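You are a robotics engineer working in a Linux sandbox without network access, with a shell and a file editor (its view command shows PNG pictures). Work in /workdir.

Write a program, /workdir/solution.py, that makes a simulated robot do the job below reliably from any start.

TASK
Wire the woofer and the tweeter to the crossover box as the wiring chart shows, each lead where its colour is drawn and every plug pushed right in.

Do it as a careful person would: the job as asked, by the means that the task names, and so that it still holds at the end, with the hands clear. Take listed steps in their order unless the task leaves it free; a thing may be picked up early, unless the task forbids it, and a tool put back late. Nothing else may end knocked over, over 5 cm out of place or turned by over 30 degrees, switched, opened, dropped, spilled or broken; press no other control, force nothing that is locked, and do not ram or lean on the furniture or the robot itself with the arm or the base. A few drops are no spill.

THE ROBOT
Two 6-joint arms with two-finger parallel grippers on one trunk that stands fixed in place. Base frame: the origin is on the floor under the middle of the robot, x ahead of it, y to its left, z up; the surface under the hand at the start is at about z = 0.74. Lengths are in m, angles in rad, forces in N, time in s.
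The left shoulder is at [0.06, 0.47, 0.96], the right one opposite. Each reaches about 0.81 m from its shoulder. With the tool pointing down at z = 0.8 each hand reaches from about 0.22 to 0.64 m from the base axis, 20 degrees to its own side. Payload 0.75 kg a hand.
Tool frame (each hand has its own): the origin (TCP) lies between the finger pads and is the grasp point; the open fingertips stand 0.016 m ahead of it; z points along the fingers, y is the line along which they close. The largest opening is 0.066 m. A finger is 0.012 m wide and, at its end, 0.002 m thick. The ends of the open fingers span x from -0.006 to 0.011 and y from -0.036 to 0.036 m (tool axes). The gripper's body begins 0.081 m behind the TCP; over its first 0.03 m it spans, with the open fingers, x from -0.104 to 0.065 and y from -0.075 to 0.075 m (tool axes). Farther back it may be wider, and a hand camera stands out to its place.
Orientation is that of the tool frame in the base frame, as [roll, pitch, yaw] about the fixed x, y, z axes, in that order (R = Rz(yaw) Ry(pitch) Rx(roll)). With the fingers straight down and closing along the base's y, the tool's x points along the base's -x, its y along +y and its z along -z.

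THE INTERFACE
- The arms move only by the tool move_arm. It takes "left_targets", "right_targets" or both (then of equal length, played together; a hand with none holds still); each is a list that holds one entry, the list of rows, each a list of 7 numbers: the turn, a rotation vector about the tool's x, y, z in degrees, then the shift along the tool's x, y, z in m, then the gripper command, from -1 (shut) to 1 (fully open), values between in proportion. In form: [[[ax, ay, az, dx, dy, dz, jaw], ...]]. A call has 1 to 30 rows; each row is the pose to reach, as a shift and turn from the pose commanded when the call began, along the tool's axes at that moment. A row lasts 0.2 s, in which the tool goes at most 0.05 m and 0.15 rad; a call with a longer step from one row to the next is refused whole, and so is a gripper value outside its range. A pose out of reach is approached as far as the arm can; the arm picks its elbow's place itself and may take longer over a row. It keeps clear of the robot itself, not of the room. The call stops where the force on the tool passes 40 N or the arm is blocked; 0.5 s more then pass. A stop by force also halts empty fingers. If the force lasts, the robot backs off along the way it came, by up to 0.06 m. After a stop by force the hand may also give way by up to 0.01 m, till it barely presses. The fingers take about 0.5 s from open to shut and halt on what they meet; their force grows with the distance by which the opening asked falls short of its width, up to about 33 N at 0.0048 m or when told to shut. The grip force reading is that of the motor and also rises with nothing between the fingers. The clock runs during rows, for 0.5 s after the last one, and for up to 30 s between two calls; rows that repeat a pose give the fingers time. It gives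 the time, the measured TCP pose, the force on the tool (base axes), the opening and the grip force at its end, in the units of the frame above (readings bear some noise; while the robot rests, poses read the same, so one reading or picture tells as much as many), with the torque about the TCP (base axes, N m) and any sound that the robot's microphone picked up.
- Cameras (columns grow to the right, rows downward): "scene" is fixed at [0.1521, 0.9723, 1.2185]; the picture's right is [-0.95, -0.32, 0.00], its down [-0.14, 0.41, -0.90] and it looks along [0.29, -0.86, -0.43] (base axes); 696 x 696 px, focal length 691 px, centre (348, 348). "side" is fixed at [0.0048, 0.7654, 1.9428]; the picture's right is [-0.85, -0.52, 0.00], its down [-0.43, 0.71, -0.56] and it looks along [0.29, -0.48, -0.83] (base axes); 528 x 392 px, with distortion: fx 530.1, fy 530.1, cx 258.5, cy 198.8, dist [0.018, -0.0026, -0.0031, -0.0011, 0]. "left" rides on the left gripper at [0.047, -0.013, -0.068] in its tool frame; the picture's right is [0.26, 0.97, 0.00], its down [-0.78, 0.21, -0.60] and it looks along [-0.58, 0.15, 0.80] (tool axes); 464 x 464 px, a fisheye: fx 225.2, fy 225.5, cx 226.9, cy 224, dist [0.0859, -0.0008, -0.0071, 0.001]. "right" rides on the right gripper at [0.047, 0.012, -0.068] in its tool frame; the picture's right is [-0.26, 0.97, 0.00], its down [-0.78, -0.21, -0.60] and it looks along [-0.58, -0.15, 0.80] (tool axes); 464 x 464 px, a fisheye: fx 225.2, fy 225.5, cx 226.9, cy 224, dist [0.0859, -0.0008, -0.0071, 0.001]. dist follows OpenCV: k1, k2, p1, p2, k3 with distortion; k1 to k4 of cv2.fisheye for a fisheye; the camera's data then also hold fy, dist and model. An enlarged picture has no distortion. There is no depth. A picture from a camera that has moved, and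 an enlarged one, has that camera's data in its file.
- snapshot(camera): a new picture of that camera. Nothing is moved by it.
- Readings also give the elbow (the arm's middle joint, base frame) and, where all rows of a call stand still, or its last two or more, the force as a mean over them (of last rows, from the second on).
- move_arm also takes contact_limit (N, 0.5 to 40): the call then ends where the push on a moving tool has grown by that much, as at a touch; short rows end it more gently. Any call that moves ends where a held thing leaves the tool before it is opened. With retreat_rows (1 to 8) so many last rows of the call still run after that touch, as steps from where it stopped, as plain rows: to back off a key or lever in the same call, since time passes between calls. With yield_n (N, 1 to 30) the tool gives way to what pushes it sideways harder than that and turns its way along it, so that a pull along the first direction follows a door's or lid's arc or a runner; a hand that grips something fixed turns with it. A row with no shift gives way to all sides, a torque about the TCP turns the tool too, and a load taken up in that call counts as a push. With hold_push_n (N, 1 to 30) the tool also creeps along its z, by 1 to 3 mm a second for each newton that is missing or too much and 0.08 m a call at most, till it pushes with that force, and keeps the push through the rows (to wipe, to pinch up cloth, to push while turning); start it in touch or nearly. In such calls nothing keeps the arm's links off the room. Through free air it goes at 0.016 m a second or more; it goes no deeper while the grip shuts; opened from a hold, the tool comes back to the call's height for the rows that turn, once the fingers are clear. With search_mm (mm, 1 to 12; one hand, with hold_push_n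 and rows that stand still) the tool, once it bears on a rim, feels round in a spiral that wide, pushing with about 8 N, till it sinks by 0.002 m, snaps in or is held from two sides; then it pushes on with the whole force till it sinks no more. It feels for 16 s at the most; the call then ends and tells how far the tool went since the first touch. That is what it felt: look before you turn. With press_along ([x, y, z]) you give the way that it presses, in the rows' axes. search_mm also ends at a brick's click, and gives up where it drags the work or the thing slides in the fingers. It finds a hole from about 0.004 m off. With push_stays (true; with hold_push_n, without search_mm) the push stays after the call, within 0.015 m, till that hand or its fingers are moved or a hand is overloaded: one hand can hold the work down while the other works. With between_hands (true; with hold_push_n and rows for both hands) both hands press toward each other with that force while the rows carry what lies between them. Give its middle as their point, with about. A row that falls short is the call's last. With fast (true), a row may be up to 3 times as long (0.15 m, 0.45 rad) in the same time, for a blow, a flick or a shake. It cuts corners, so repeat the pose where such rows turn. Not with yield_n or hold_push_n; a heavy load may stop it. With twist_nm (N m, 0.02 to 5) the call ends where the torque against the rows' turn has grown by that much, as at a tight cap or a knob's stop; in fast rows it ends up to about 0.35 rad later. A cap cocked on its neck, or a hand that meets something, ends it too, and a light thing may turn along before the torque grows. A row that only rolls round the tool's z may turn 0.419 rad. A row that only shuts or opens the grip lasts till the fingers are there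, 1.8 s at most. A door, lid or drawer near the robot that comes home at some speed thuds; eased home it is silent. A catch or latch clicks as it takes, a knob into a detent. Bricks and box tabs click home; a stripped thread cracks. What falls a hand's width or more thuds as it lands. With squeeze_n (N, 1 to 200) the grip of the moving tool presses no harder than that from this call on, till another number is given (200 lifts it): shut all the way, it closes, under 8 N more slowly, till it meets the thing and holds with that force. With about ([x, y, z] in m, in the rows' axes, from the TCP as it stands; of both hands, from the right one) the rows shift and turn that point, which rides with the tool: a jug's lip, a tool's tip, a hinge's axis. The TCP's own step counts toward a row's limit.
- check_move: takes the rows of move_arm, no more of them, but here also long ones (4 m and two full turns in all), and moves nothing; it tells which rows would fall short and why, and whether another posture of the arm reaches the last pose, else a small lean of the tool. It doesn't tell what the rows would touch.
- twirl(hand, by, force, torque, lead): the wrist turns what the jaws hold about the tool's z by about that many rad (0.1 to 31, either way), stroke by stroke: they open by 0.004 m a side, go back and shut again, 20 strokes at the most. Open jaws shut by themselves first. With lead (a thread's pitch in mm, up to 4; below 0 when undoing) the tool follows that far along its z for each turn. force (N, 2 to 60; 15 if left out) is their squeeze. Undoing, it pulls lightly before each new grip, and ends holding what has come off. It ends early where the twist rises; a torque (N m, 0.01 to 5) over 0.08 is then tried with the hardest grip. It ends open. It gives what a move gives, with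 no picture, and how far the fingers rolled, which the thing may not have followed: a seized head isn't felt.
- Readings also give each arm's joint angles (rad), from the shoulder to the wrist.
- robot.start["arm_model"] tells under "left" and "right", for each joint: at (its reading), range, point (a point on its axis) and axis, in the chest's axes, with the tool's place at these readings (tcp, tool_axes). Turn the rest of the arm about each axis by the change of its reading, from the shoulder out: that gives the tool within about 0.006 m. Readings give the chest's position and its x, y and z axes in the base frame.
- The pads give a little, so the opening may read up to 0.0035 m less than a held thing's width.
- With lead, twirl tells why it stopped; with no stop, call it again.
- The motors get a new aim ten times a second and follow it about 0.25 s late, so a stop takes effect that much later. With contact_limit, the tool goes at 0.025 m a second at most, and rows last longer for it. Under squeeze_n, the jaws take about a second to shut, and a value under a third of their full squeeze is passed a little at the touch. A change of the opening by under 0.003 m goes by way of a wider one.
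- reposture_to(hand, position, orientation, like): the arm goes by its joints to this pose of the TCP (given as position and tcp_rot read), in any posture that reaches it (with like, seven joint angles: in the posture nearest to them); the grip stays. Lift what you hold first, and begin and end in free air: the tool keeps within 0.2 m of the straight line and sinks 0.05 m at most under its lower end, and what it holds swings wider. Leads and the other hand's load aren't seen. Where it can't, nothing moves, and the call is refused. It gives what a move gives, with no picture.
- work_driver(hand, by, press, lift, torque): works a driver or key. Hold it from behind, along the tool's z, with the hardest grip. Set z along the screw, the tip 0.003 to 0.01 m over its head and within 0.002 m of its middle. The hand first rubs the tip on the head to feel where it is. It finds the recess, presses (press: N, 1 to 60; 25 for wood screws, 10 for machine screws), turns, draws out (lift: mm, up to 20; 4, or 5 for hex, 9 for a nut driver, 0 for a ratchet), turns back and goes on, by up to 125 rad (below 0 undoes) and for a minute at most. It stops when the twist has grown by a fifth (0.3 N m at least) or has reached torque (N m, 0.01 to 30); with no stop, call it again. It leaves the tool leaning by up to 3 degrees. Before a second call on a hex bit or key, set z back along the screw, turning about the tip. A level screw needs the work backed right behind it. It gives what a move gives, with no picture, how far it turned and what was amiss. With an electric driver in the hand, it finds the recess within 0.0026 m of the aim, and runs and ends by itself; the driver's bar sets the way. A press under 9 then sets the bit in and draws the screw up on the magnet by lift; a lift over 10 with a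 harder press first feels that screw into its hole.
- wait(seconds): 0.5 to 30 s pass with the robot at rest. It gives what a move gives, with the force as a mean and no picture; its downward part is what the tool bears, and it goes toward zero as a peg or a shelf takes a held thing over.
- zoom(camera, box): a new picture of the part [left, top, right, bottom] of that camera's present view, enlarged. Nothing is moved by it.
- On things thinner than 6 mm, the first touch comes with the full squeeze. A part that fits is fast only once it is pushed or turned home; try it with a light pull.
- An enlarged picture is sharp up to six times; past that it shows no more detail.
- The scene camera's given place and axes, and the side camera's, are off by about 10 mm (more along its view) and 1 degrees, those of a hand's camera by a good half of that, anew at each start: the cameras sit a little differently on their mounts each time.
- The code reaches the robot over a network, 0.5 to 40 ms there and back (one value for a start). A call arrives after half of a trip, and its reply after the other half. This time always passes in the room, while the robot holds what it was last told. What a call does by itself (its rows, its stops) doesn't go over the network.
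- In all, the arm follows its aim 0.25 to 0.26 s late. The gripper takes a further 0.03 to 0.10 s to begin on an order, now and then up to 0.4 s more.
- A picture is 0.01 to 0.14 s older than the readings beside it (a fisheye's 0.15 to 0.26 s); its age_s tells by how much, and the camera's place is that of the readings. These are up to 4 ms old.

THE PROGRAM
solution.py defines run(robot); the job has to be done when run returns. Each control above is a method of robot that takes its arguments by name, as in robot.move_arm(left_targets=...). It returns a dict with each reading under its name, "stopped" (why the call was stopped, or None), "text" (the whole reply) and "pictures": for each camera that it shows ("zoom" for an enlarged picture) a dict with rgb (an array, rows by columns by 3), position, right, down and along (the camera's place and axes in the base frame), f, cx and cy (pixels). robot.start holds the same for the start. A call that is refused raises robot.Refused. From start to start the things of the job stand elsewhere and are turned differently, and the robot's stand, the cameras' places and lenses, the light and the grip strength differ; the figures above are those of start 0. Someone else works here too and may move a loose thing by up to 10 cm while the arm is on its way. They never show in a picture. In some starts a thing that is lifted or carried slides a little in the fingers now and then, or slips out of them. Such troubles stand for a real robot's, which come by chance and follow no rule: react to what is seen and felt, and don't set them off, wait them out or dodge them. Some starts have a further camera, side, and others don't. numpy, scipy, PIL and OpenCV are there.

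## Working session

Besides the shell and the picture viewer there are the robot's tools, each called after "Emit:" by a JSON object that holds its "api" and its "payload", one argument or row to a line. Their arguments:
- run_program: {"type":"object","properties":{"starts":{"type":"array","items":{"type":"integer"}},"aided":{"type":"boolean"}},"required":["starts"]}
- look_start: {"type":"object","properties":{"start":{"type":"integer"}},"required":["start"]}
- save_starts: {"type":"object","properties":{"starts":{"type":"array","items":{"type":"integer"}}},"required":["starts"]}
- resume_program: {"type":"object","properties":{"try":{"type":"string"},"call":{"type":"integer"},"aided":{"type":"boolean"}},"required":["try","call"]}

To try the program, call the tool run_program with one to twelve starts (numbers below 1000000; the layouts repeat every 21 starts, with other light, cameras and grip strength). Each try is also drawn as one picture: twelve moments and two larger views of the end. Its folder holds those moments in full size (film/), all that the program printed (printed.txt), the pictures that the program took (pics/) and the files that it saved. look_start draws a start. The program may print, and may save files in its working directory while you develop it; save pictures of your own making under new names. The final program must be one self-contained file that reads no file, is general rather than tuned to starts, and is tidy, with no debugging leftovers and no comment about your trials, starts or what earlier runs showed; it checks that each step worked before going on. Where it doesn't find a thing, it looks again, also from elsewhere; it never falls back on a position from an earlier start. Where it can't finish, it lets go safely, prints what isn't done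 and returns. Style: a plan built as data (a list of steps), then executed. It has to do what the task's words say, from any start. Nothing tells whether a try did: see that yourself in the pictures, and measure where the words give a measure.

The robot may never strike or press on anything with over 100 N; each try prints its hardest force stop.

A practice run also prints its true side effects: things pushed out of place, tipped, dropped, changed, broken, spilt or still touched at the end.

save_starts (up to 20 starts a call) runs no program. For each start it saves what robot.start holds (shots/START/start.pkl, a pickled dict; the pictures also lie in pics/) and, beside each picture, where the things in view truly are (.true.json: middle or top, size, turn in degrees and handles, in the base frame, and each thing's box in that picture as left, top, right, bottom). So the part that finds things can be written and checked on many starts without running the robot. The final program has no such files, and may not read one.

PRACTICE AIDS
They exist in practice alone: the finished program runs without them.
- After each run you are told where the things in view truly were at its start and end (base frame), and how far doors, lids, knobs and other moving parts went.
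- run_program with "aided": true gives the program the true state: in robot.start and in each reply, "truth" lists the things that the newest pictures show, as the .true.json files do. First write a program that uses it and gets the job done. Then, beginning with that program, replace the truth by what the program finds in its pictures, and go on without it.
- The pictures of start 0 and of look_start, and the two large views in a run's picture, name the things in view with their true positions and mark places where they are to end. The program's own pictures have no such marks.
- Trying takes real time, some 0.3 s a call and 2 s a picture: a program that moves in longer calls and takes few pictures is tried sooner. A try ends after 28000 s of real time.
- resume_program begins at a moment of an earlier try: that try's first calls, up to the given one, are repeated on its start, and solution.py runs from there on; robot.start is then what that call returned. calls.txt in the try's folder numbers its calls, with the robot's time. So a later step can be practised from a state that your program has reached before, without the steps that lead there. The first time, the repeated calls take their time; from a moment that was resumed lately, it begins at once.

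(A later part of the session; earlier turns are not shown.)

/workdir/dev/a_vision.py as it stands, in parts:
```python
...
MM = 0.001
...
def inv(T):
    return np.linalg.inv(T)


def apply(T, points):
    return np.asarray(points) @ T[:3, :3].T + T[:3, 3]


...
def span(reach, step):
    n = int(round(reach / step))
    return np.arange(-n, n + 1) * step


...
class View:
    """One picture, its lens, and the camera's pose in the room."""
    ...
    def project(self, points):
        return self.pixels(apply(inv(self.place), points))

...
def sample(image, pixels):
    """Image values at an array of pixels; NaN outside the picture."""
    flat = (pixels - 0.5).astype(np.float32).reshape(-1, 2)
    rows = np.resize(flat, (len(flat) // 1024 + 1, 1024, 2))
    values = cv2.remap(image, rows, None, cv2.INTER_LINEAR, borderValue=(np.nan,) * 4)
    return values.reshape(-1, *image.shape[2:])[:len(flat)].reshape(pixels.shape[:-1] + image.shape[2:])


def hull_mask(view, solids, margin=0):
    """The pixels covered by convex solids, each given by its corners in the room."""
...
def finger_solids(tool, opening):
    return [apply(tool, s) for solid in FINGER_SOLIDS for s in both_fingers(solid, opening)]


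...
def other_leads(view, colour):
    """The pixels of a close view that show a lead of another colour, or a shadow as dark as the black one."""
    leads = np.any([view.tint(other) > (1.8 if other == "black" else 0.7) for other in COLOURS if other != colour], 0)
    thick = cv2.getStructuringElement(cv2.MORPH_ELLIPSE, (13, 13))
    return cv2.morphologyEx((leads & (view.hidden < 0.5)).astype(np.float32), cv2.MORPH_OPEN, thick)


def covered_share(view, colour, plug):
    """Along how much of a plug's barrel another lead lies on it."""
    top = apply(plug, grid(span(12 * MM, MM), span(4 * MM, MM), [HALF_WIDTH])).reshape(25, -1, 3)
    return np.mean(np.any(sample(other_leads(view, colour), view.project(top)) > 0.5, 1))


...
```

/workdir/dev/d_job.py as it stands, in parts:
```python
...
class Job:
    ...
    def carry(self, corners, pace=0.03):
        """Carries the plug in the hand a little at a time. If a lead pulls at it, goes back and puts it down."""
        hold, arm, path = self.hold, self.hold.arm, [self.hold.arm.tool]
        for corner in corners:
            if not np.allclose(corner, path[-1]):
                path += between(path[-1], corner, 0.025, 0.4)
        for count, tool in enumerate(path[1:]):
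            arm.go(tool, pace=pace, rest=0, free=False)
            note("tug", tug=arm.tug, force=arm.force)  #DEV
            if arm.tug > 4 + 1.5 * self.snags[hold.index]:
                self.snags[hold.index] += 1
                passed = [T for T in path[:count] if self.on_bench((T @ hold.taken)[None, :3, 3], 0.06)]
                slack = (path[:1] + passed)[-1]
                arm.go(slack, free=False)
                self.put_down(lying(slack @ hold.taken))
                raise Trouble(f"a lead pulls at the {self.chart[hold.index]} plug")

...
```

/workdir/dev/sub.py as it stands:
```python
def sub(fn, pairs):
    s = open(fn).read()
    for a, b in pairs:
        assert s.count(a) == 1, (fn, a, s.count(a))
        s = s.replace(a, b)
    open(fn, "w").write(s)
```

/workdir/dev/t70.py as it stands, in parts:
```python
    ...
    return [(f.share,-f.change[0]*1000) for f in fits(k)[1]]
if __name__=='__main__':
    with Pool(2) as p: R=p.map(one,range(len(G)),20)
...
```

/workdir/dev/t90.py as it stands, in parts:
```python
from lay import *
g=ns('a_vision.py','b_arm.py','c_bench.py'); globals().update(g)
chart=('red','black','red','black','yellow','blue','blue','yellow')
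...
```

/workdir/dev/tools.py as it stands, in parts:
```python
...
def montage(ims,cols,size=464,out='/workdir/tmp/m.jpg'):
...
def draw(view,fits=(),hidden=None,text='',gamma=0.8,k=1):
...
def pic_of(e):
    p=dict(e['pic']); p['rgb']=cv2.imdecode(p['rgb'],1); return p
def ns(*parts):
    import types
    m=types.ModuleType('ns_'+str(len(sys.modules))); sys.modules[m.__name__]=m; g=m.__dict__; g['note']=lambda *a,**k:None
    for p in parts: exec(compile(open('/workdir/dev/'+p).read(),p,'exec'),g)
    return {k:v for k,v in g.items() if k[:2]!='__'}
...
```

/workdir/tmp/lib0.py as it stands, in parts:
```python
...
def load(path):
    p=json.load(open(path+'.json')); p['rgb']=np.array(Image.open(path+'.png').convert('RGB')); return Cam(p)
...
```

Emit:
{"api": "run_program", "payload": {
  "starts": [475,496,495,480],
  "aided": true
}}

```text
start 475: the program ran to its end; ended at 616 s after 523 calls; force stops 0; side effects: none; picture: runs/042_start475/film.png
truly, at the start (base frame, m): red test lead middle [0.283, 0.229, 0.743]; red plug middle [0.377, 0.295, 0.746], turned -75.0 degrees; red plug middle [0.397, 0.218, 0.746], turned -75.0 degrees; black test lead middle [0.324, 0.026, 0.744]; black plug middle [0.397, 0.115, 0.746], turned -58.0 degrees; black plug middle [0.431, 0.056, 0.746], turned -55.0 degrees; yellow test lead middle [0.341, -0.081, 0.744]; yellow plug middle [0.435, -0.023, 0.746], turned -82.0 degrees; yellow plug middle [0.458, -0.098, 0.746], turned -78.0 degrees; blue test lead middle [0.255, -0.135, 0.742]; blue plug middle [0.357, -0.08, 0.746], turned -78.0 degrees; blue plug middle [0.367, -0.158, 0.746], turned -82.0 degrees; crossover box middle [0.588, 0.024, 0.782], turned -87.0 degrees; tweeter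 test box middle [0.575, -0.218, 0.784], turned -90.0 degrees; woofer test box middle [0.59, 0.289, 0.784], turned -83.0 degrees
truly, at the end (base frame, m): red test lead middle [0.402, 0.202, 0.759]; red plug middle [0.501, 0.303, 0.78], turned -82.0 degrees; red plug middle [0.497, 0.109, 0.78], turned -87.0 degrees; black test lead middle [0.431, 0.112, 0.771]; black plug middle [0.508, 0.252, 0.78], turned -82.0 degrees; black plug middle [0.5, 0.057, 0.78], turned -86.0 degrees; yellow test lead middle [0.425, -0.099, 0.774]; yellow plug middle [0.504, -0.019, 0.78], turned -87.0 degrees; yellow plug middle [0.489, -0.245, 0.78], turned -90.0 degrees; blue test lead middle [0.394, -0.129, 0.762]; blue plug middle [0.507, -0.071, 0.78], turned -87.0 degrees; blue plug middle [0.489, -0.193, 0.78], turned -90.0 degrees; thumb nut middle [0.36, -0.535, 0.747], turned -90.0 degrees; grey coil middle [0.44, -0.525, 0.749], turned -65.0 degrees; thumb nut middle [0.39, -0.61, 0.747], turned -90.0 degrees; thumb nut middle [0.46, -0.61, 0.747], turned -90.0 degrees
All eight plugs are right in.

start 496: the program ran to its end; ended at 618 s after 536 calls; force stops 0; side effects: none; picture: runs/042_start496/film.png
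truly, at the start (base frame, m): red test lead middle [0.283, 0.229, 0.743]; red plug middle [0.377, 0.295, 0.746], turned -75.0 degrees; red plug middle [0.397, 0.218, 0.746], turned -75.0 degrees; black test lead middle [0.324, 0.026, 0.744]; black plug middle [0.397, 0.115, 0.746], turned -58.0 degrees; black plug middle [0.431, 0.056, 0.746], turned -55.0 degrees; yellow test lead middle [0.341, -0.081, 0.744]; yellow plug middle [0.435, -0.023, 0.746], turned -82.0 degrees; yellow plug middle [0.458, -0.098, 0.746], turned -78.0 degrees; blue test lead middle [0.255, -0.135, 0.742]; blue plug middle [0.357, -0.08, 0.746], turned -78.0 degrees; blue plug middle [0.367, -0.158, 0.746], turned -82.0 degrees; tweeter test box middle [0.575, -0.218, 0.784], turned -90.0 degrees; crossover box middle [0.588, 0.024, 0.782], turned -87.0 degrees; woofer test box middle [0.59, 0.289, 0.784], turned -83.0 degrees
truly, at the end (base frame, m): red test lead middle [0.402, 0.202, 0.758]; red plug middle [0.501, 0.303, 0.78], turned -82.0 degrees; red plug middle [0.497, 0.109, 0.78], turned -87.0 degrees; black test lead middle [0.431, 0.112, 0.771]; black plug middle [0.508, 0.252, 0.78], turned -82.0 degrees; black plug middle [0.5, 0.057, 0.78], turned -86.0 degrees; yellow test lead middle [0.425, -0.099, 0.774]; yellow plug middle [0.505, -0.019, 0.78], turned -87.0 degrees; yellow plug middle [0.489, -0.245, 0.78], turned -90.0 degrees; blue test lead middle [0.394, -0.126, 0.763]; blue plug middle [0.508, -0.071, 0.78], turned -87.0 degrees; blue plug middle [0.489, -0.193, 0.78], turned -90.0 degrees; thumb nut middle [0.36, -0.535, 0.747], turned -90.0 degrees; grey coil middle [0.44, -0.525, 0.749], turned -65.0 degrees; thumb nut middle [0.39, -0.61, 0.747],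 turned -90.0 degrees; thumb nut middle [0.46, -0.61, 0.747], turned -90.0 degrees
All eight plugs are right in.

start 495: the program ran to its end; ended at 595 s after 506 calls; force stops 0; side effects: none; picture: runs/042_start495/film.png
truly, at the start (base frame, m): red test lead middle [0.257, 0.286, 0.743]; red plug middle [0.371, 0.278, 0.746], turned -114.0 degrees; red plug middle [0.338, 0.205, 0.746], turned -114.0 degrees; black test lead middle [0.246, 0.054, 0.744]; black plug middle [0.343, 0.114, 0.746], turned -78.0 degrees; black plug middle [0.359, 0.037, 0.746], turned -79.0 degrees; yellow test lead middle [0.256, -0.032, 0.744]; yellow plug middle [0.367, -0.051, 0.746], turned -117.0 degrees; yellow plug middle [0.332, -0.12, 0.746], turned -121.0 degrees; blue test lead middle [0.287, -0.18, 0.743]; blue plug middle [0.401, -0.194, 0.746], turned -117.0 degrees; blue plug middle [0.364, -0.265, 0.746], turned -117.0 degrees; woofer test box middle [0.523, 0.225, 0.784], turned -93.0 degrees; crossover box middle [0.534, -0.027, 0.782], turned -93.0 degrees; tweeter test box middle [0.547, -0.264, 0.784], turned -90.0 degrees
truly, at the end (base frame, m): red test lead middle [0.348, 0.162, 0.759]; red plug middle [0.438, 0.255, 0.78], turned -92.0 degrees; red plug middle [0.453, 0.067, 0.78], turned -93.0 degrees; black test lead middle [0.37, 0.07, 0.773]; black plug middle [0.436, 0.203, 0.78], turned -92.0 degrees; black plug middle [0.45, 0.015, 0.78], turned -92.0 degrees; yellow test lead middle [0.385, -0.143, 0.778]; yellow plug middle [0.446, -0.06, 0.78], turned -93.0 degrees; yellow plug middle [0.461, -0.29, 0.78], turned -90.0 degrees; blue test lead middle [0.348, -0.19, 0.765]; blue plug middle [0.443, -0.113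, 0.78], turned -93.0 degrees; blue plug middle [0.461, -0.238, 0.78], turned -90.0 degrees; thumb nut middle [0.31, -0.585, 0.747], turned -90.0 degrees; grey coil middle [0.39, -0.575, 0.749], turned -65.0 degrees; new diaphragm middle [0.335, 0.605, 0.748], turned -98.0 degrees; cream coil middle [0.485, -0.555, 0.753], turned -105.0 degrees
All eight plugs are right in.

start 480: the program ran to its end; ended at 758 s after 611 calls; force stops 0; side effects: none; picture: runs/042_start480/film.png
truly, at the start (base frame, m): red test lead middle [0.272, 0.303, 0.743]; red plug middle [0.352, 0.385, 0.746], turned -65.0 degrees; red plug middle [0.386, 0.313, 0.746], turned -65.0 degrees; black test lead middle [0.314, 0.108, 0.744]; black plug middle [0.403, 0.182, 0.746], turned -70.0 degrees; black plug middle [0.427, 0.104, 0.746], turned -71.0 degrees; yellow test lead middle [0.361, 0.042, 0.743]; yellow plug middle [0.474, 0.02, 0.746], turned -121.0 degrees; yellow plug middle [0.432, -0.048, 0.746], turned -121.0 degrees; blue test lead middle [0.35, -0.216, 0.743]; blue plug middle [0.463, -0.197, 0.746], turned -101.0 degrees; blue plug middle [0.448, -0.275, 0.746], turned -101.0 degrees; tweeter test box middle [0.593, -0.159, 0.784], turned -89.0 degrees; crossover box middle [0.6, 0.085, 0.782], turned -90.0 degrees; woofer test box middle [0.581, 0.32, 0.784], turned -85.0 degrees
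truly, at the end (base frame, m): red test lead middle [0.403, 0.25, 0.76]; red plug middle [0.493, 0.338, 0.78], turned -85.0 degrees; red plug middle [0.515, 0.176, 0.78], turned -91.0 degrees; black test lead middle [0.459, 0.163, 0.764]; black plug middle [0.498, 0.214, 0.757], turned -58.0 degrees; black plug middle [0.515, 0.123, 0.78], turned -90.0 degrees; yellow test lead middle [0.42, -0.068, 0.763]; yellow plug middle [0.514, 0.047, 0.78], turned -90.0 degrees; yellow plug middle [0.508, -0.186, 0.78], turned -89.0 degrees; blue test lead middle [0.442, -0.031, 0.773]; blue plug middle [0.514, -0.005, 0.78], turned -90.0 degrees; blue plug middle [0.507, -0.134, 0.78], turned -89.0 degrees; thumb nut middle [0.36, -0.485, 0.747], turned -90.0 degrees; grey coil middle [0.44, -0.475, 0.749], turned -65.0 degrees; thumb nut middle [0.39, -0.56, 0.747], turned -90.0 degrees; thumb nut middle [0.46, -0.56, 0.747], turned -90.0 degrees
the black plug in woofer -: no hand can take the black plug as it lies
the black plug in woofer -: no hand can take the black plug as it lies
the black plug in woofer -: no hand can take the black plug as it lies
the black plug in woofer -: no hand can take the black plug as it lies
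the black plug in woofer -: no hand can take the black plug as it lies
the black plug in woofer -: no hand can take the black plug as it lies
the black plug in woofer -: no hand can take the black plug as it lies
the black plug in woofer -: no hand can take the black plug as it lies
Not done: the plugs for woofer -
```

```bash
cd /workdir/dev; python3 tl.py 042_start480 | grep -v "run->\|gap" | sed -n 5,40p | cut -c1-150; python3 - <<'EOF'
import cv2,numpy as np,glob
ims=[]
for r,ks in (('475',(11,)),('495',(11,)),('480',(0,5,6,7,8,11))):
    fs=sorted(glob.glob(f'/workdir/runs/042_start{r}/film/*.png'))
    for k in ks:
        im=cv2.resize(cv2.imread(fs[k])[160:400,140:440],(400,320),interpolation=cv2.INTER_CUBIC); cv2.putText(im,r+' '+fs[k].split('/')[-1],(5,18),0,.6,(0,255,0),2); ims.append(im)
cv2.imwrite('/workdir/tmp/f.jpg',np.vstack([np.hstack(ims[:4]),np.hstack(ims[4:])]))
EOF
```

```text
46 t=77 the black plug in LOW -
    49 hold left cost 0.09 lean -0 pitch 16 skew 0 op 25 at [425.  95.] 16
94 t=132 the yellow plug in HIGH +
    96 hold left cost 0.27 lean -10 pitch 21 skew 0 op 25 at [472.  14.] -32
139 t=180 the red plug in woofer +
    141 hold left cost 0.14 lean -0 pitch 16 skew 0 op 25 at [356. 377.] 25
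188 t=229 the plug for LOW + out of the way
    192 hold left cost 0.00 lean 0 pitch 3 skew 0 op 25 at [423. 288.] 9
    204 lay [416. 286. 792.] -> [396. 286.]
210 t=255 the black plug in woofer -
    212 hold left cost 0.09 lean -0 pitch 16 skew 0 op 25 at [423. 200.] 25
    216 follow  black 0.68 [-1.8 -0.6 -0.4  0.2 -2.1  0.1]
258 t=303 the red plug in LOW +
    260 hold left cost 0.11 lean -0 pitch 16 skew 0 op 25 at [420. 268.] -11
    280 tug 3.7 [ 9.3 -0.6 -1.3]
    297 hold  red 0.67 [-0.2  0.4  0.2 -0.1  0.5  1.1]
336 t=386 the blue plug in tweeter +
    339 hold right cost 0.10 lean 0 pitch 16 skew 0 op 25 at [ 441. -282.] -12
386 t=438 the plug for tweeter - out of the way
388 t=441 the blue plug in HIGH -
    390 hold right cost 0.47 lean 20 pitch 16 skew 12 op 25 at [ 454. -195.] -57
440 t=495 the yellow plug in tweeter -
    442 hold right cost 0.09 lean 0 pitch 16 skew 0 op 25 at [429. -55.] -27
490 t=543 a look at tweeter
492 t=544 a look at HIGH
495 t=553 a look at LOW
497 t=556 a look at woofer
499 t=559 the black plug in LOW -
499 t=559 the yellow plug in HIGH +
499 t=559 the red plug in woofer +
499 t=559 the plug for LOW + out of the way
499 t=559 the black plug in woofer -
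    533 hold left cost 18.76 lean 0 pitch 3 skew 0 op 17 at [511. 202.] 143
    533 TROUBLE the black plug in woofer -: no hand can take the black plug as it lies
535 t=627 the black plug in woofer -
    539 hold left cost 32.53 lean 0 pitch 3 skew -24 op 25 at [508. 206.] 150
```

View /workdir/tmp/f.jpg

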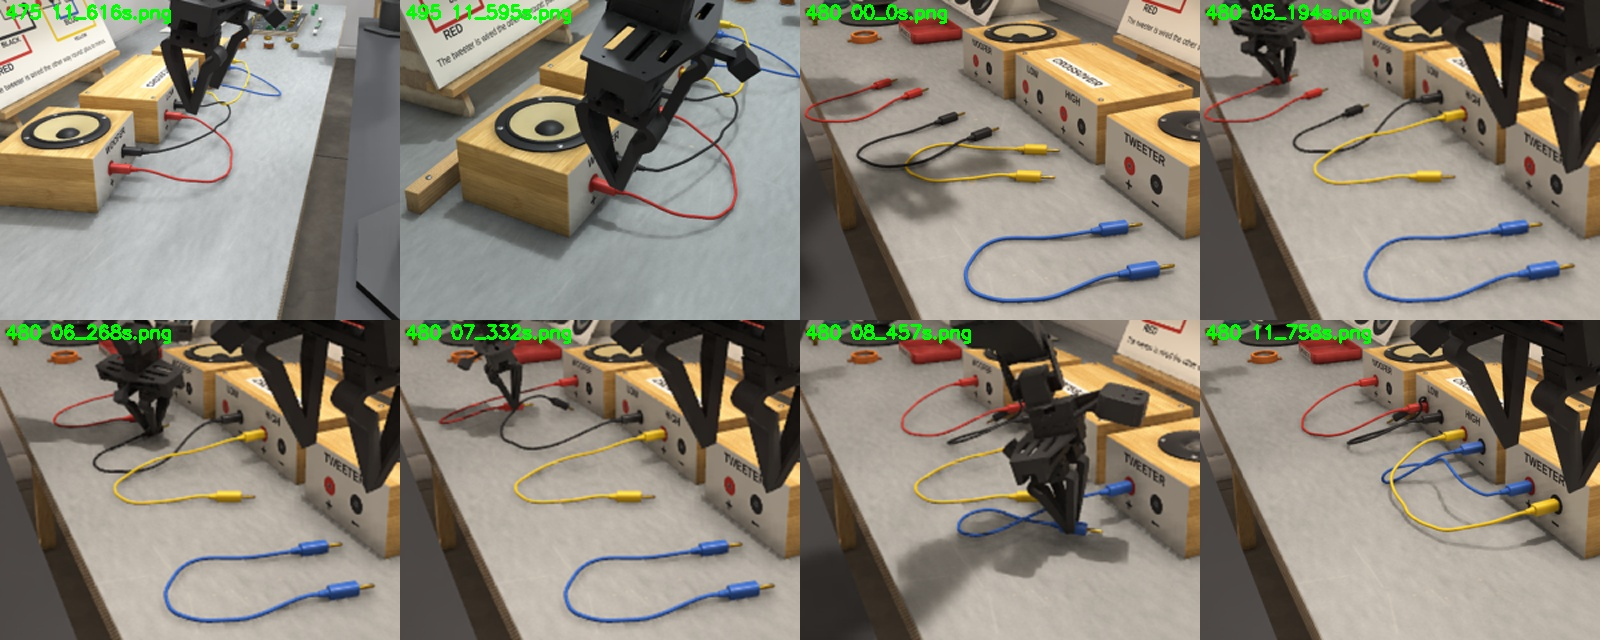

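```bash
cd /workdir/dev; python3 tl.py 042_start480 228 300 full | cut -c1-130 | grep -v " run \[" | tail -42; python3 show.py 042_start480 256:298 4 360
```

```text
    233 tug 0.0 [ 4.3 -3.1 -0.7]
    234 tug 0.0 [ 4.9 -2.5 -1. ]
    236 pair 0  0.97 [ 0.   0.2  0.4  0.   0.  -0.1]
    238 hold  black 0.97 [ 0.2  0.  -0.1  0.4 -0.1  0.2]
      243 push [-0.4  0.1  1. ] [-0.3 -0.1  0.2] 0.4
      244 push [1.6 0.8 0.1] [-1.1 -0.5  0.2] 0.9
      245 push [ 4.1  0.2 -0.2] [-0.9  0.5 -0.4] 0.9
      246 push [ 7.   0.2 -0.3] [-3.8  1.5  2.4] 0.6
      247 push [ 9.3  0.1 -0.3] [-2.9 -0.3 -0.5] 0.7
      248 push [11.5 -0.1 -0.3] [-2.9 -1.1 -0.6] 1.0
      249 push [12.1 -0.2 -0.4] [-5.1  1.3  2.8] 3.0
      250 push [13.3 -0.4 -0.5] [-9.   2.   1.1] 4.2
      251 push [16.  -0.1 -0.2] [-8.8 -1.   0.5] 4.0
      252 push [17.9 -0.3 -0.3] [-8.9 -0.2 -1.3] 4.6
      253 push [18.1 -0.3 -0.4] [-14.8   2.3   3.8] 6.9
    258 pair 0  1.00 [-0.1 -0.  -0.2 -0.1  0.1  0. ]
    258 gap 1  0.88 [ 0.2  0.   0.   1.5 -0.1  0.4]
258 t=303 the red plug in LOW +
    260 plugs [('red', np.float64(0.81), array([420., 268.]), -11)]
    260 hold left cost 0.11 lean -0 pitch 16 skew 0 op 25 at [420. 268.] -11
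    264 follow  red 0.76 [-0.3 -0.6  0.8 -0.1  1.4  0.1]
    268 follow  red 0.77 [ 1.   3.1  0.  -0.2  0.3  2.6]
    271 follow  red 0.72 [0.5 0.6 0.4 0.1 0.2 0.9]
    274 follow  red 0.75 [ 0.1 -0.1 -0.2  0.1  0.   0.1]
    277 follow  red 0.72 [ 0.2 -0.3  0.  -0.5 -0.3  0.3]
    280 tug 3.7 [ 9.3 -0.6 -1.3]
    281 tug 0.0 [ 2.9 -2.1 -1.9]
    282 tug 0.0 [ 3.6 -3.  -2.8]
    283 tug 0.0 [ 0.2  0.3 -3.3]
    284 hold  red 0.76 [-0.9  0.7 -0.9 -0.4 -1.1  1. ]
    285 tug 0.0 [ 0.3 -0.7 -2.6]
    286 tug 0.0 [ 0.4 -0.3 -3.1]
    287 tug 0.0 [ 0.5 -0.4 -2.6]
    288 tug 0.0 [-2.4  1.8  0.6]
    289 tug 0.7 [-2.4  4.  -0.4]
    290 tug 1.8 [-4.6  5.9 -0.9]
    291 tug 0.0 [-2.1  0.8 -0.4]
    292 tug 1.1 [-2.7  4.6 -0.4]
    293 tug 1.1 [-3.2  4.9 -1.3]
    295 pair 1  0.76 [0.4 0.2 0.1 0.1 0.  0. ]
    297 hold  red 0.67 [-0.2  0.4  0.2 -0.1  0.5  1.1]
t 758.4
10 pictures
```

View /workdir/tmp/m.jpg

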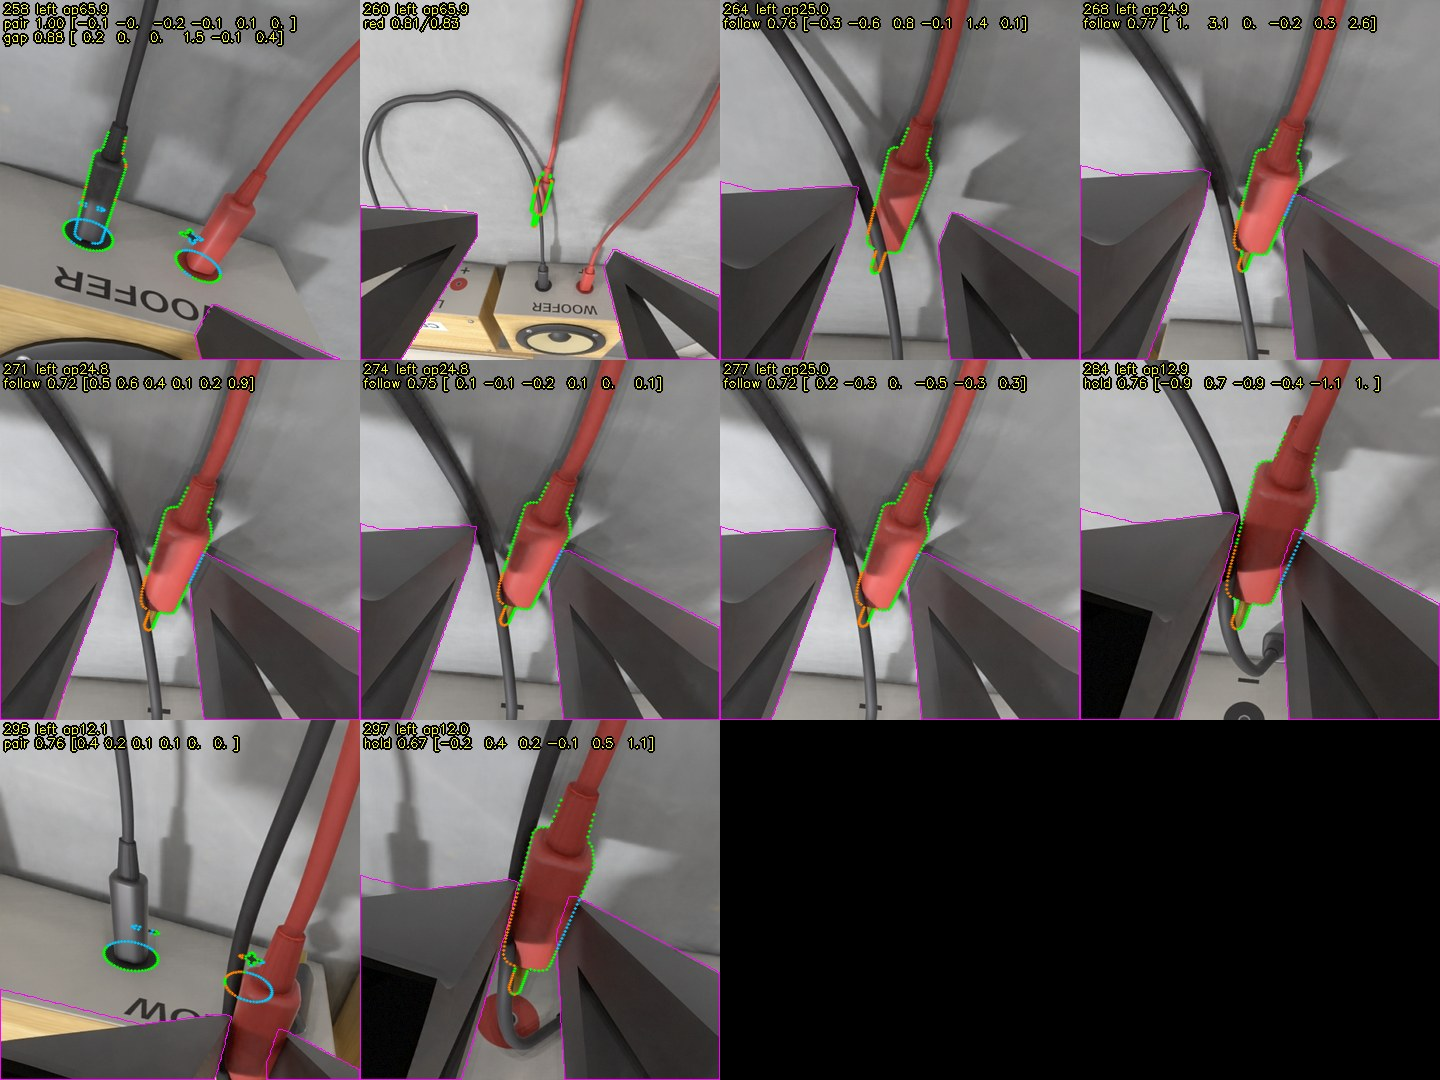

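```bash
cd /workdir/dev; sed -n 12,60p show.py; cat z_dev.py; grep -n DEV b_arm.py | cut -c1-250; ls /workdir/runs/*/log.pkl | wc -l; nproc; ls x_*.py
```

```text
    a,b=sel.split(':'); a=int(a or 0); b=int(b or 10**6)
    pick=looks[a:] if a<0 else [i for i in looks if a<=L[i]['call']<=b]
else: pick=[i for i in looks if str(L[i]['call']) in sel.split(',')]
ims=[]
for i in pick:
    e=L[i]; v=g['View'](pic_of(e),e['tool']@e['mount'])
    v.hidden+=g['hull_mask'](v,g['finger_solids'](e['tool'],e['opening']),1)
    fits=[];txt=f"{e['call']} {e['side']} op{e['opening']*1000:.1f}"
    for f in L[i+1:]:
        if f['kind']=='look': break
        if 'fits' in f:
            fits+=[S(pose=a,points=b,good=c,seen=d) for a,b,c,d in f['fits']]
            if f['kind']=='fit': txt+=f"\n{f['what']} {f['share']:.2f} "+(np.array2string(f['change']*np.r_[[1000]*3,[57.3]*3],precision=1) if 'change' in f else '')
            else: txt+='\n'+' '.join(f"{c} {s:.2f}/{sh:.2f}" for c,s,_,sh in f['found'])
    ims.append(draw(v,fits,hidden=v.hidden,text=txt,gamma=0.7,k=size/464))
montage(ims,min(cols,len(ims)),size)
print(len(ims),'pictures')

#DEV-BEGIN
import pickle, traceback
from copy import deepcopy
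np.set_printoptions(linewidth=200, suppress=True, precision=1)
LOG = []
LAST = {}


def note(kind, **what):
    if "reply" in what:
        what["truth"] = what["reply"].get("truth")
        what["reply"] = {k: v for k, v in what["reply"].items() if k not in ("pictures", "truth", "arm_model")}
    if "view" in what:
        what.pop("view")
        what.update(pic=LAST["pic"], truth=LAST["truth"])
    LOG.append(dict(kind=kind, call=LAST.get("n", 0), **deepcopy(what)))


class Spy:
    def __init__(self, robot):
        self.r, self.start, self.Refused = robot, robot.start, robot.Refused

    def __getattr__(self, name):
        def call(**kw):
            reply = getattr(self.r, name)(**kw)
            LAST["n"] = LAST.get("n", 0) + 1
            if reply.get("pictures"):
                pic = dict(list(reply["pictures"].values())[0])
                pic["rgb"] = cv2.imencode(".png", pic["rgb"])[1]
                LAST.update(pic=pic, truth=reply.get("truth"))
            return reply
        return call


_run = run


def run(robot):
    note("start", start={k: v for k, v in robot.start.items() if k != "pictures"}, lens={s: {k: v for k, v in robot.start["pictures"][s].items() if k != "rgb"} for s in ("left", "right")})
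    try:
        _run(Spy(robot))
    except Exception:
        print(traceback.format_exc())
    try:
        for cam in ("scene",):
            p = robot.snapshot(camera=cam)
            note("end", truth=p.get("truth"))
    except Exception:
        pass
    pickle.dump(LOG, open("log.pkl", "wb"))
#DEV-END
118:            note("send", side=self.side, command=self.command, read=self.read, reply=self.reply, n=len(rows))  #DEV
154:        note("go", side=self.side, goal=goals[-1], tool=self.tool, heading=self.heading, lag=lag, friction=self.friction, want=self.inverse(goals[-1], self.read + self.offsets) - self.offsets, read=self.read, sag=self.sag)  #DEV
217:        note("look", side=self.side, view=view, tool=self.tool, read=self.read, opening=self.opening, mount=self.mount, offsets=self.offsets)  #DEV
190
2
x_exp1.py
x_exp2.py
x_exp3.py
x_exp4.py
x_exp5.py
x_exp6.py
x_exp7.py
x_link.py
```

```bash
cd /workdir/dev; cat > t92.py <<'EOF'
"""collects the grasps of all logged runs: the last look before the grip, and the looks at the plug in the hand"""
from tools import *
out=[]
for fn in sorted(glob.glob('/workdir/runs/*/log.pkl')):
    run=fn.split('/')[-2]
    if int(run[:3])<int(sys.argv[1]): continue
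    L=pickle.load(open(fn,'rb')); look=None; cur=None; follow=None
    for e in L:
        k=e['kind']
        if k=='look': look=e
        elif k=='hold': hold=e; cur=None; follows=[]
        elif k=='fit' and e['what']=='follow': follows.append((look,e['pose'],e['colour']))
        elif k=='back':
            cur=dict(run=run,call=e['call'],hold=hold,colour=follows[-1][2],first=follows[0][:2],before=follows[-1][:2],after=[],tug=0,trouble=''); out.append(cur)
        elif cur and k=='fit' and e['what']=='hold': cur['after'].append((look,e['pose']))
        elif cur and k=='tug': cur['tug']=max(cur['tug'],e['tug'])
        elif cur and k=='trouble': cur['trouble']=e['text'].split(': ')[1][:30]; cur=None
        elif k=='step' and e['what']=='begin': cur=None
for c in out:
    c['after']=c['after'][:2]
    for l,_ in [c['first'],c['before']]+c['after']:
        l.pop('truth',None)
        if len(l['pic']['rgb'])>60000: l['pic']['rgb']=cv2.imencode('.jpg',cv2.imdecode(l['pic']['rgb'],1),[cv2.IMWRITE_JPEG_QUALITY,95])[1]
pickle.dump(out,open('/workdir/tmp/grasps.pkl','wb')); print(len(out))
from collections import Counter; print(Counter(c['trouble'][:20] for c in out))
EOF
time python3 t92.py 0
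cat > t93.py <<'EOF'
from tools import *
globals().update(ns('a_vision.py'))
G=pickle.load(open('/workdir/tmp/grasps.pkl','rb'))
def vw(e):
    v=View(pic_of(e),e['tool']@e['mount']); v.hidden+=hull_mask(v,finger_solids(e['tool'],e['opening']),1); return v
def beside(v,colour,plug,tool,opening):
    mask=other_leads(v,colour); mid=apply(inv(tool),plug[:3,3]); out=[]
    for s in (1,-1):
        pad=apply(tool,(3.4*MM,s*opening/2,10*MM)); core=apply(tool,(3.4*MM,mid[1],10*MM))
        pts=np.linspace(core,pad,20)[None]+span(8*MM,MM)[:,None,None]*plug[:3,0]
        out.append(np.mean(np.any(sample(mask,v.project(pts))>.5,1)))
    return out
if __name__=='__main__':
    for c in G:
        e,p=c['before']; c['b']=beside(vw(e),c['colour'],p,e['tool'],e['opening'])
    pickle.dump(G,open('/workdir/tmp/grasps.pkl','wb'))
    b=np.array([max(c['b']) for c in G]); bad=np.array([c['trouble'][:9] in('a lead pu','another l') for c in G])
    for lo,hi in ((0,.01),(.01,.3),(.3,.6),(.6,.9),(.9,1.1)): m=(b>=lo)&(b<hi); print(lo,hi,m.sum(),bad[m].sum())
EOF
time python3 t93.py
```

```text
Traceback (most recent call last):
  File "/workdir/dev/t92.py", line 9, in <module>
    k=e['kind']
      ~^^^^^^^^
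KeyError: 'kind'

real	0m0.230s
user	0m0.230s
sys	0m0.038s
Traceback (most recent call last):
  File "/workdir/dev/t93.py", line 3, in <module>
    G=pickle.load(open('/workdir/tmp/grasps.pkl','rb'))
                  ~~~~^^^^^^^^^^^^^^^^^^^^^^^^^^^^^^^^
FileNotFoundError: [Errno 2] No such file or directory: '/workdir/tmp/grasps.pkl'

real	0m0.381s
user	0m0.525s
sys	0m0.024s
```

```bash
cd /workdir/dev; time python3 t92.py 20 && time python3 t93.py
```

```text
1336
Counter({'': 1200, 'the held thing left ': 48, 'a lead pulls at the ': 46, 'another lead has got': 21, 'the blue plug does n': 4, 'the black plug does ': 2, 'the black plug is no': 2, 'the black plug sits ': 2, 'the socket tweeter +': 2, 'the left hand is hel': 1, 'the socket tweeter -': 1, 'the blue plug has sl': 1, 'the left arm fell sh': 1, 'the right arm fell s': 1, 'the fingers are 15 m': 1, 'the fingers are 8 mm': 1, 'the left arm stopped': 1, 'the right arm stoppe': 1})
0 0.01 357 12
0.01 0.3 105 4
0.3 0.6 156 2
0.6 0.9 142 5
0.9 1.1 576 44
real	0m37.012s
user	0m32.574s
sys	0m2.755s

real	0m27.391s
user	0m22.767s
sys	0m4.183s
```

```bash
cd /workdir/dev; cat > t94.py <<'EOF'
from t93 import *
A=[c for c in G if c['after']]
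op=np.array([c['after'][0][0]['opening'] for c in A])*1000
print(np.histogram(op,np.arange(9,15.1,.5)))
print('pinch',sorted(round(o,1) for o,c in zip(op,A) if c['trouble'][:9] in('a lead pu','another l')))
sel=[c for c in G if c['trouble'][:9] in('a lead pu','another l') and int(c['run'][:3])>=27]
print(len(sel))
ims=[]
for c in sel[-24:]:
    e,p=c['before']; ims.append(draw(vw(e),text=f"{c['run']} {c['call']} {c['trouble'][:9]}\ntug {c['tug']:.1f} n{len(c['after'])}",gamma=.6,k=.55))
montage(ims,6,255)
EOF
python3 t94.py
```

```text
(array([  0,   0,   0,  54, 954, 194,   2,   5,   2,   0,   2,   0]), array([ 9. ,  9.5, 10. , 10.5, 11. , 11.5, 12. , 12.5, 13. , 13.5, 14. , 14.5, 15. ]))
pinch [np.float64(10.8), np.float64(10.9), np.float64(10.9), np.float64(11.0), np.float64(11.0), np.float64(11.0), np.float64(11.1), np.float64(11.1), np.float64(11.1), np.float64(11.1), np.float64(11.1), np.float64(11.1), np.float64(11.2), np.float64(11.2), np.float64(11.2), np.float64(11.2), np.float64(11.2), np.float64(11.2), np.float64(11.2), np.float64(11.2), np.float64(11.2), np.float64(11.2), np.float64(11.2), np.float64(11.2), np.float64(11.3), np.float64(11.3), np.float64(11.3), np.float64(11.3), np.float64(11.3), np.float64(11.3), np.float64(11.3), np.float64(11.3), np.float64(11.3), np.float64(11.4), np.float64(11.4), np.float64(11.4), np.float64(11.4), np.float64(11.4), np.float64(11.4), np.float64(11.4), np.float64(11.4), np.float64(11.4), np.float64(11.4), np.float64(11.4), np.float64(11.4), np.float64(11.4), np.float64(11.5), np.float64(11.5), np.float64(11.5), np.float64(11.5), np.float64(11.5), np.float64(11.5), np.float64(11.6), np.float64(11.6), np.float64(11.6), np.float64(11.6), np.float64(11.7), np.float64(11.7), np.float64(11.7), np.float64(11.7), np.float64(11.8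)]
34
```

View /workdir/tmp/m.jpg

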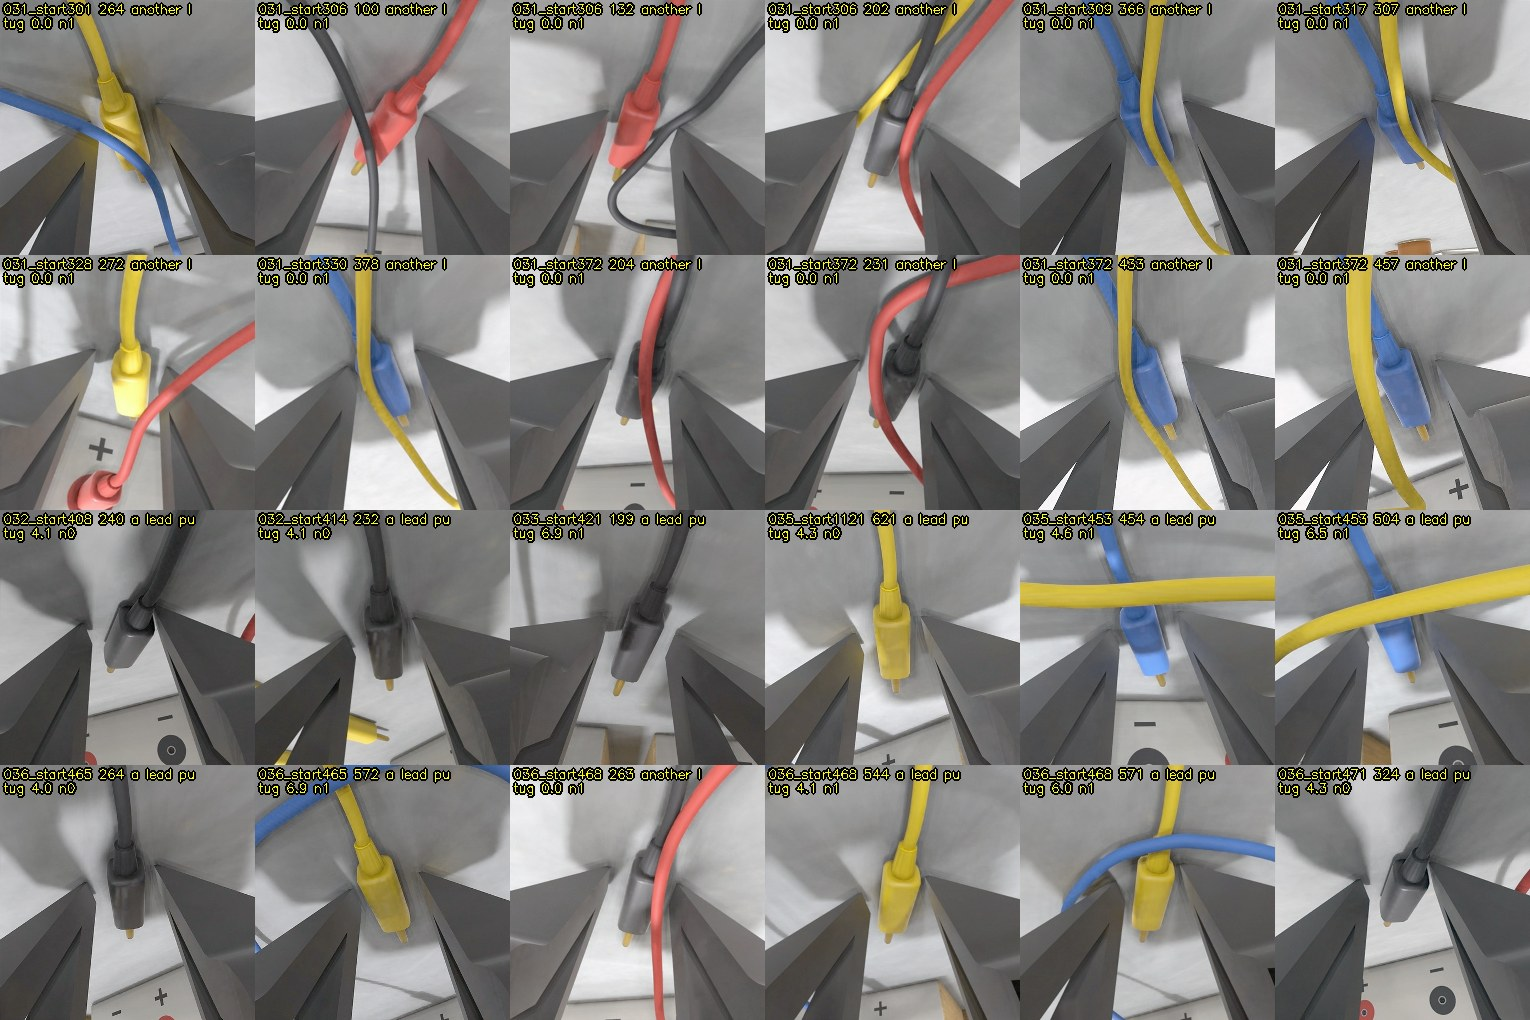

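```bash
cd /workdir/dev; python3 - <<'EOF'
from sub import sub
sub('t92.py',[("        elif k=='hold': hold=e","        elif k=='send': last=e\n        elif k=='hold': hold=e"),("cur=dict(run=run,","cur=dict(grip=last['reply'][last['side']+'_grip_width'],run=run,")])
EOF
python3 t92.py 20 >/dev/null; cat > t94.py <<'EOF'
from t93 import *
print(np.histogram([c['grip']*1000 for c in G],np.arange(10,16.1,.25))[0])
sel=[c for c in G if max([c['grip']]+[a[0]['opening'] for a in c['after']])>0.012]
print(len(sel))
sel.sort(key=lambda c:-max([c['grip']]+[a[0]['opening'] for a in c['after']]))
ims=[]
for c in sel[:24]:
    e,p=(c['after']+[c['before']])[0]; ims.append(draw(vw(e),text=f"{c['run']} {c['call']} {c['trouble'][:9]}\ngrip {c['grip']*1000:.1f} "+' '.join(f"{a[0]['opening']*1000:.1f}" for a in c['after'])+f" sk{c['hold']['skew']*57.3:.0f}",gamma=.6,k=.55))
montage(ims,6,255)
EOF
python3 t94.py
```

```text
[  0   1   1  49 545 466 228  13   3   3   7   1   2   0   0   0   0   1   2   0   0   0   0   0]
17
```

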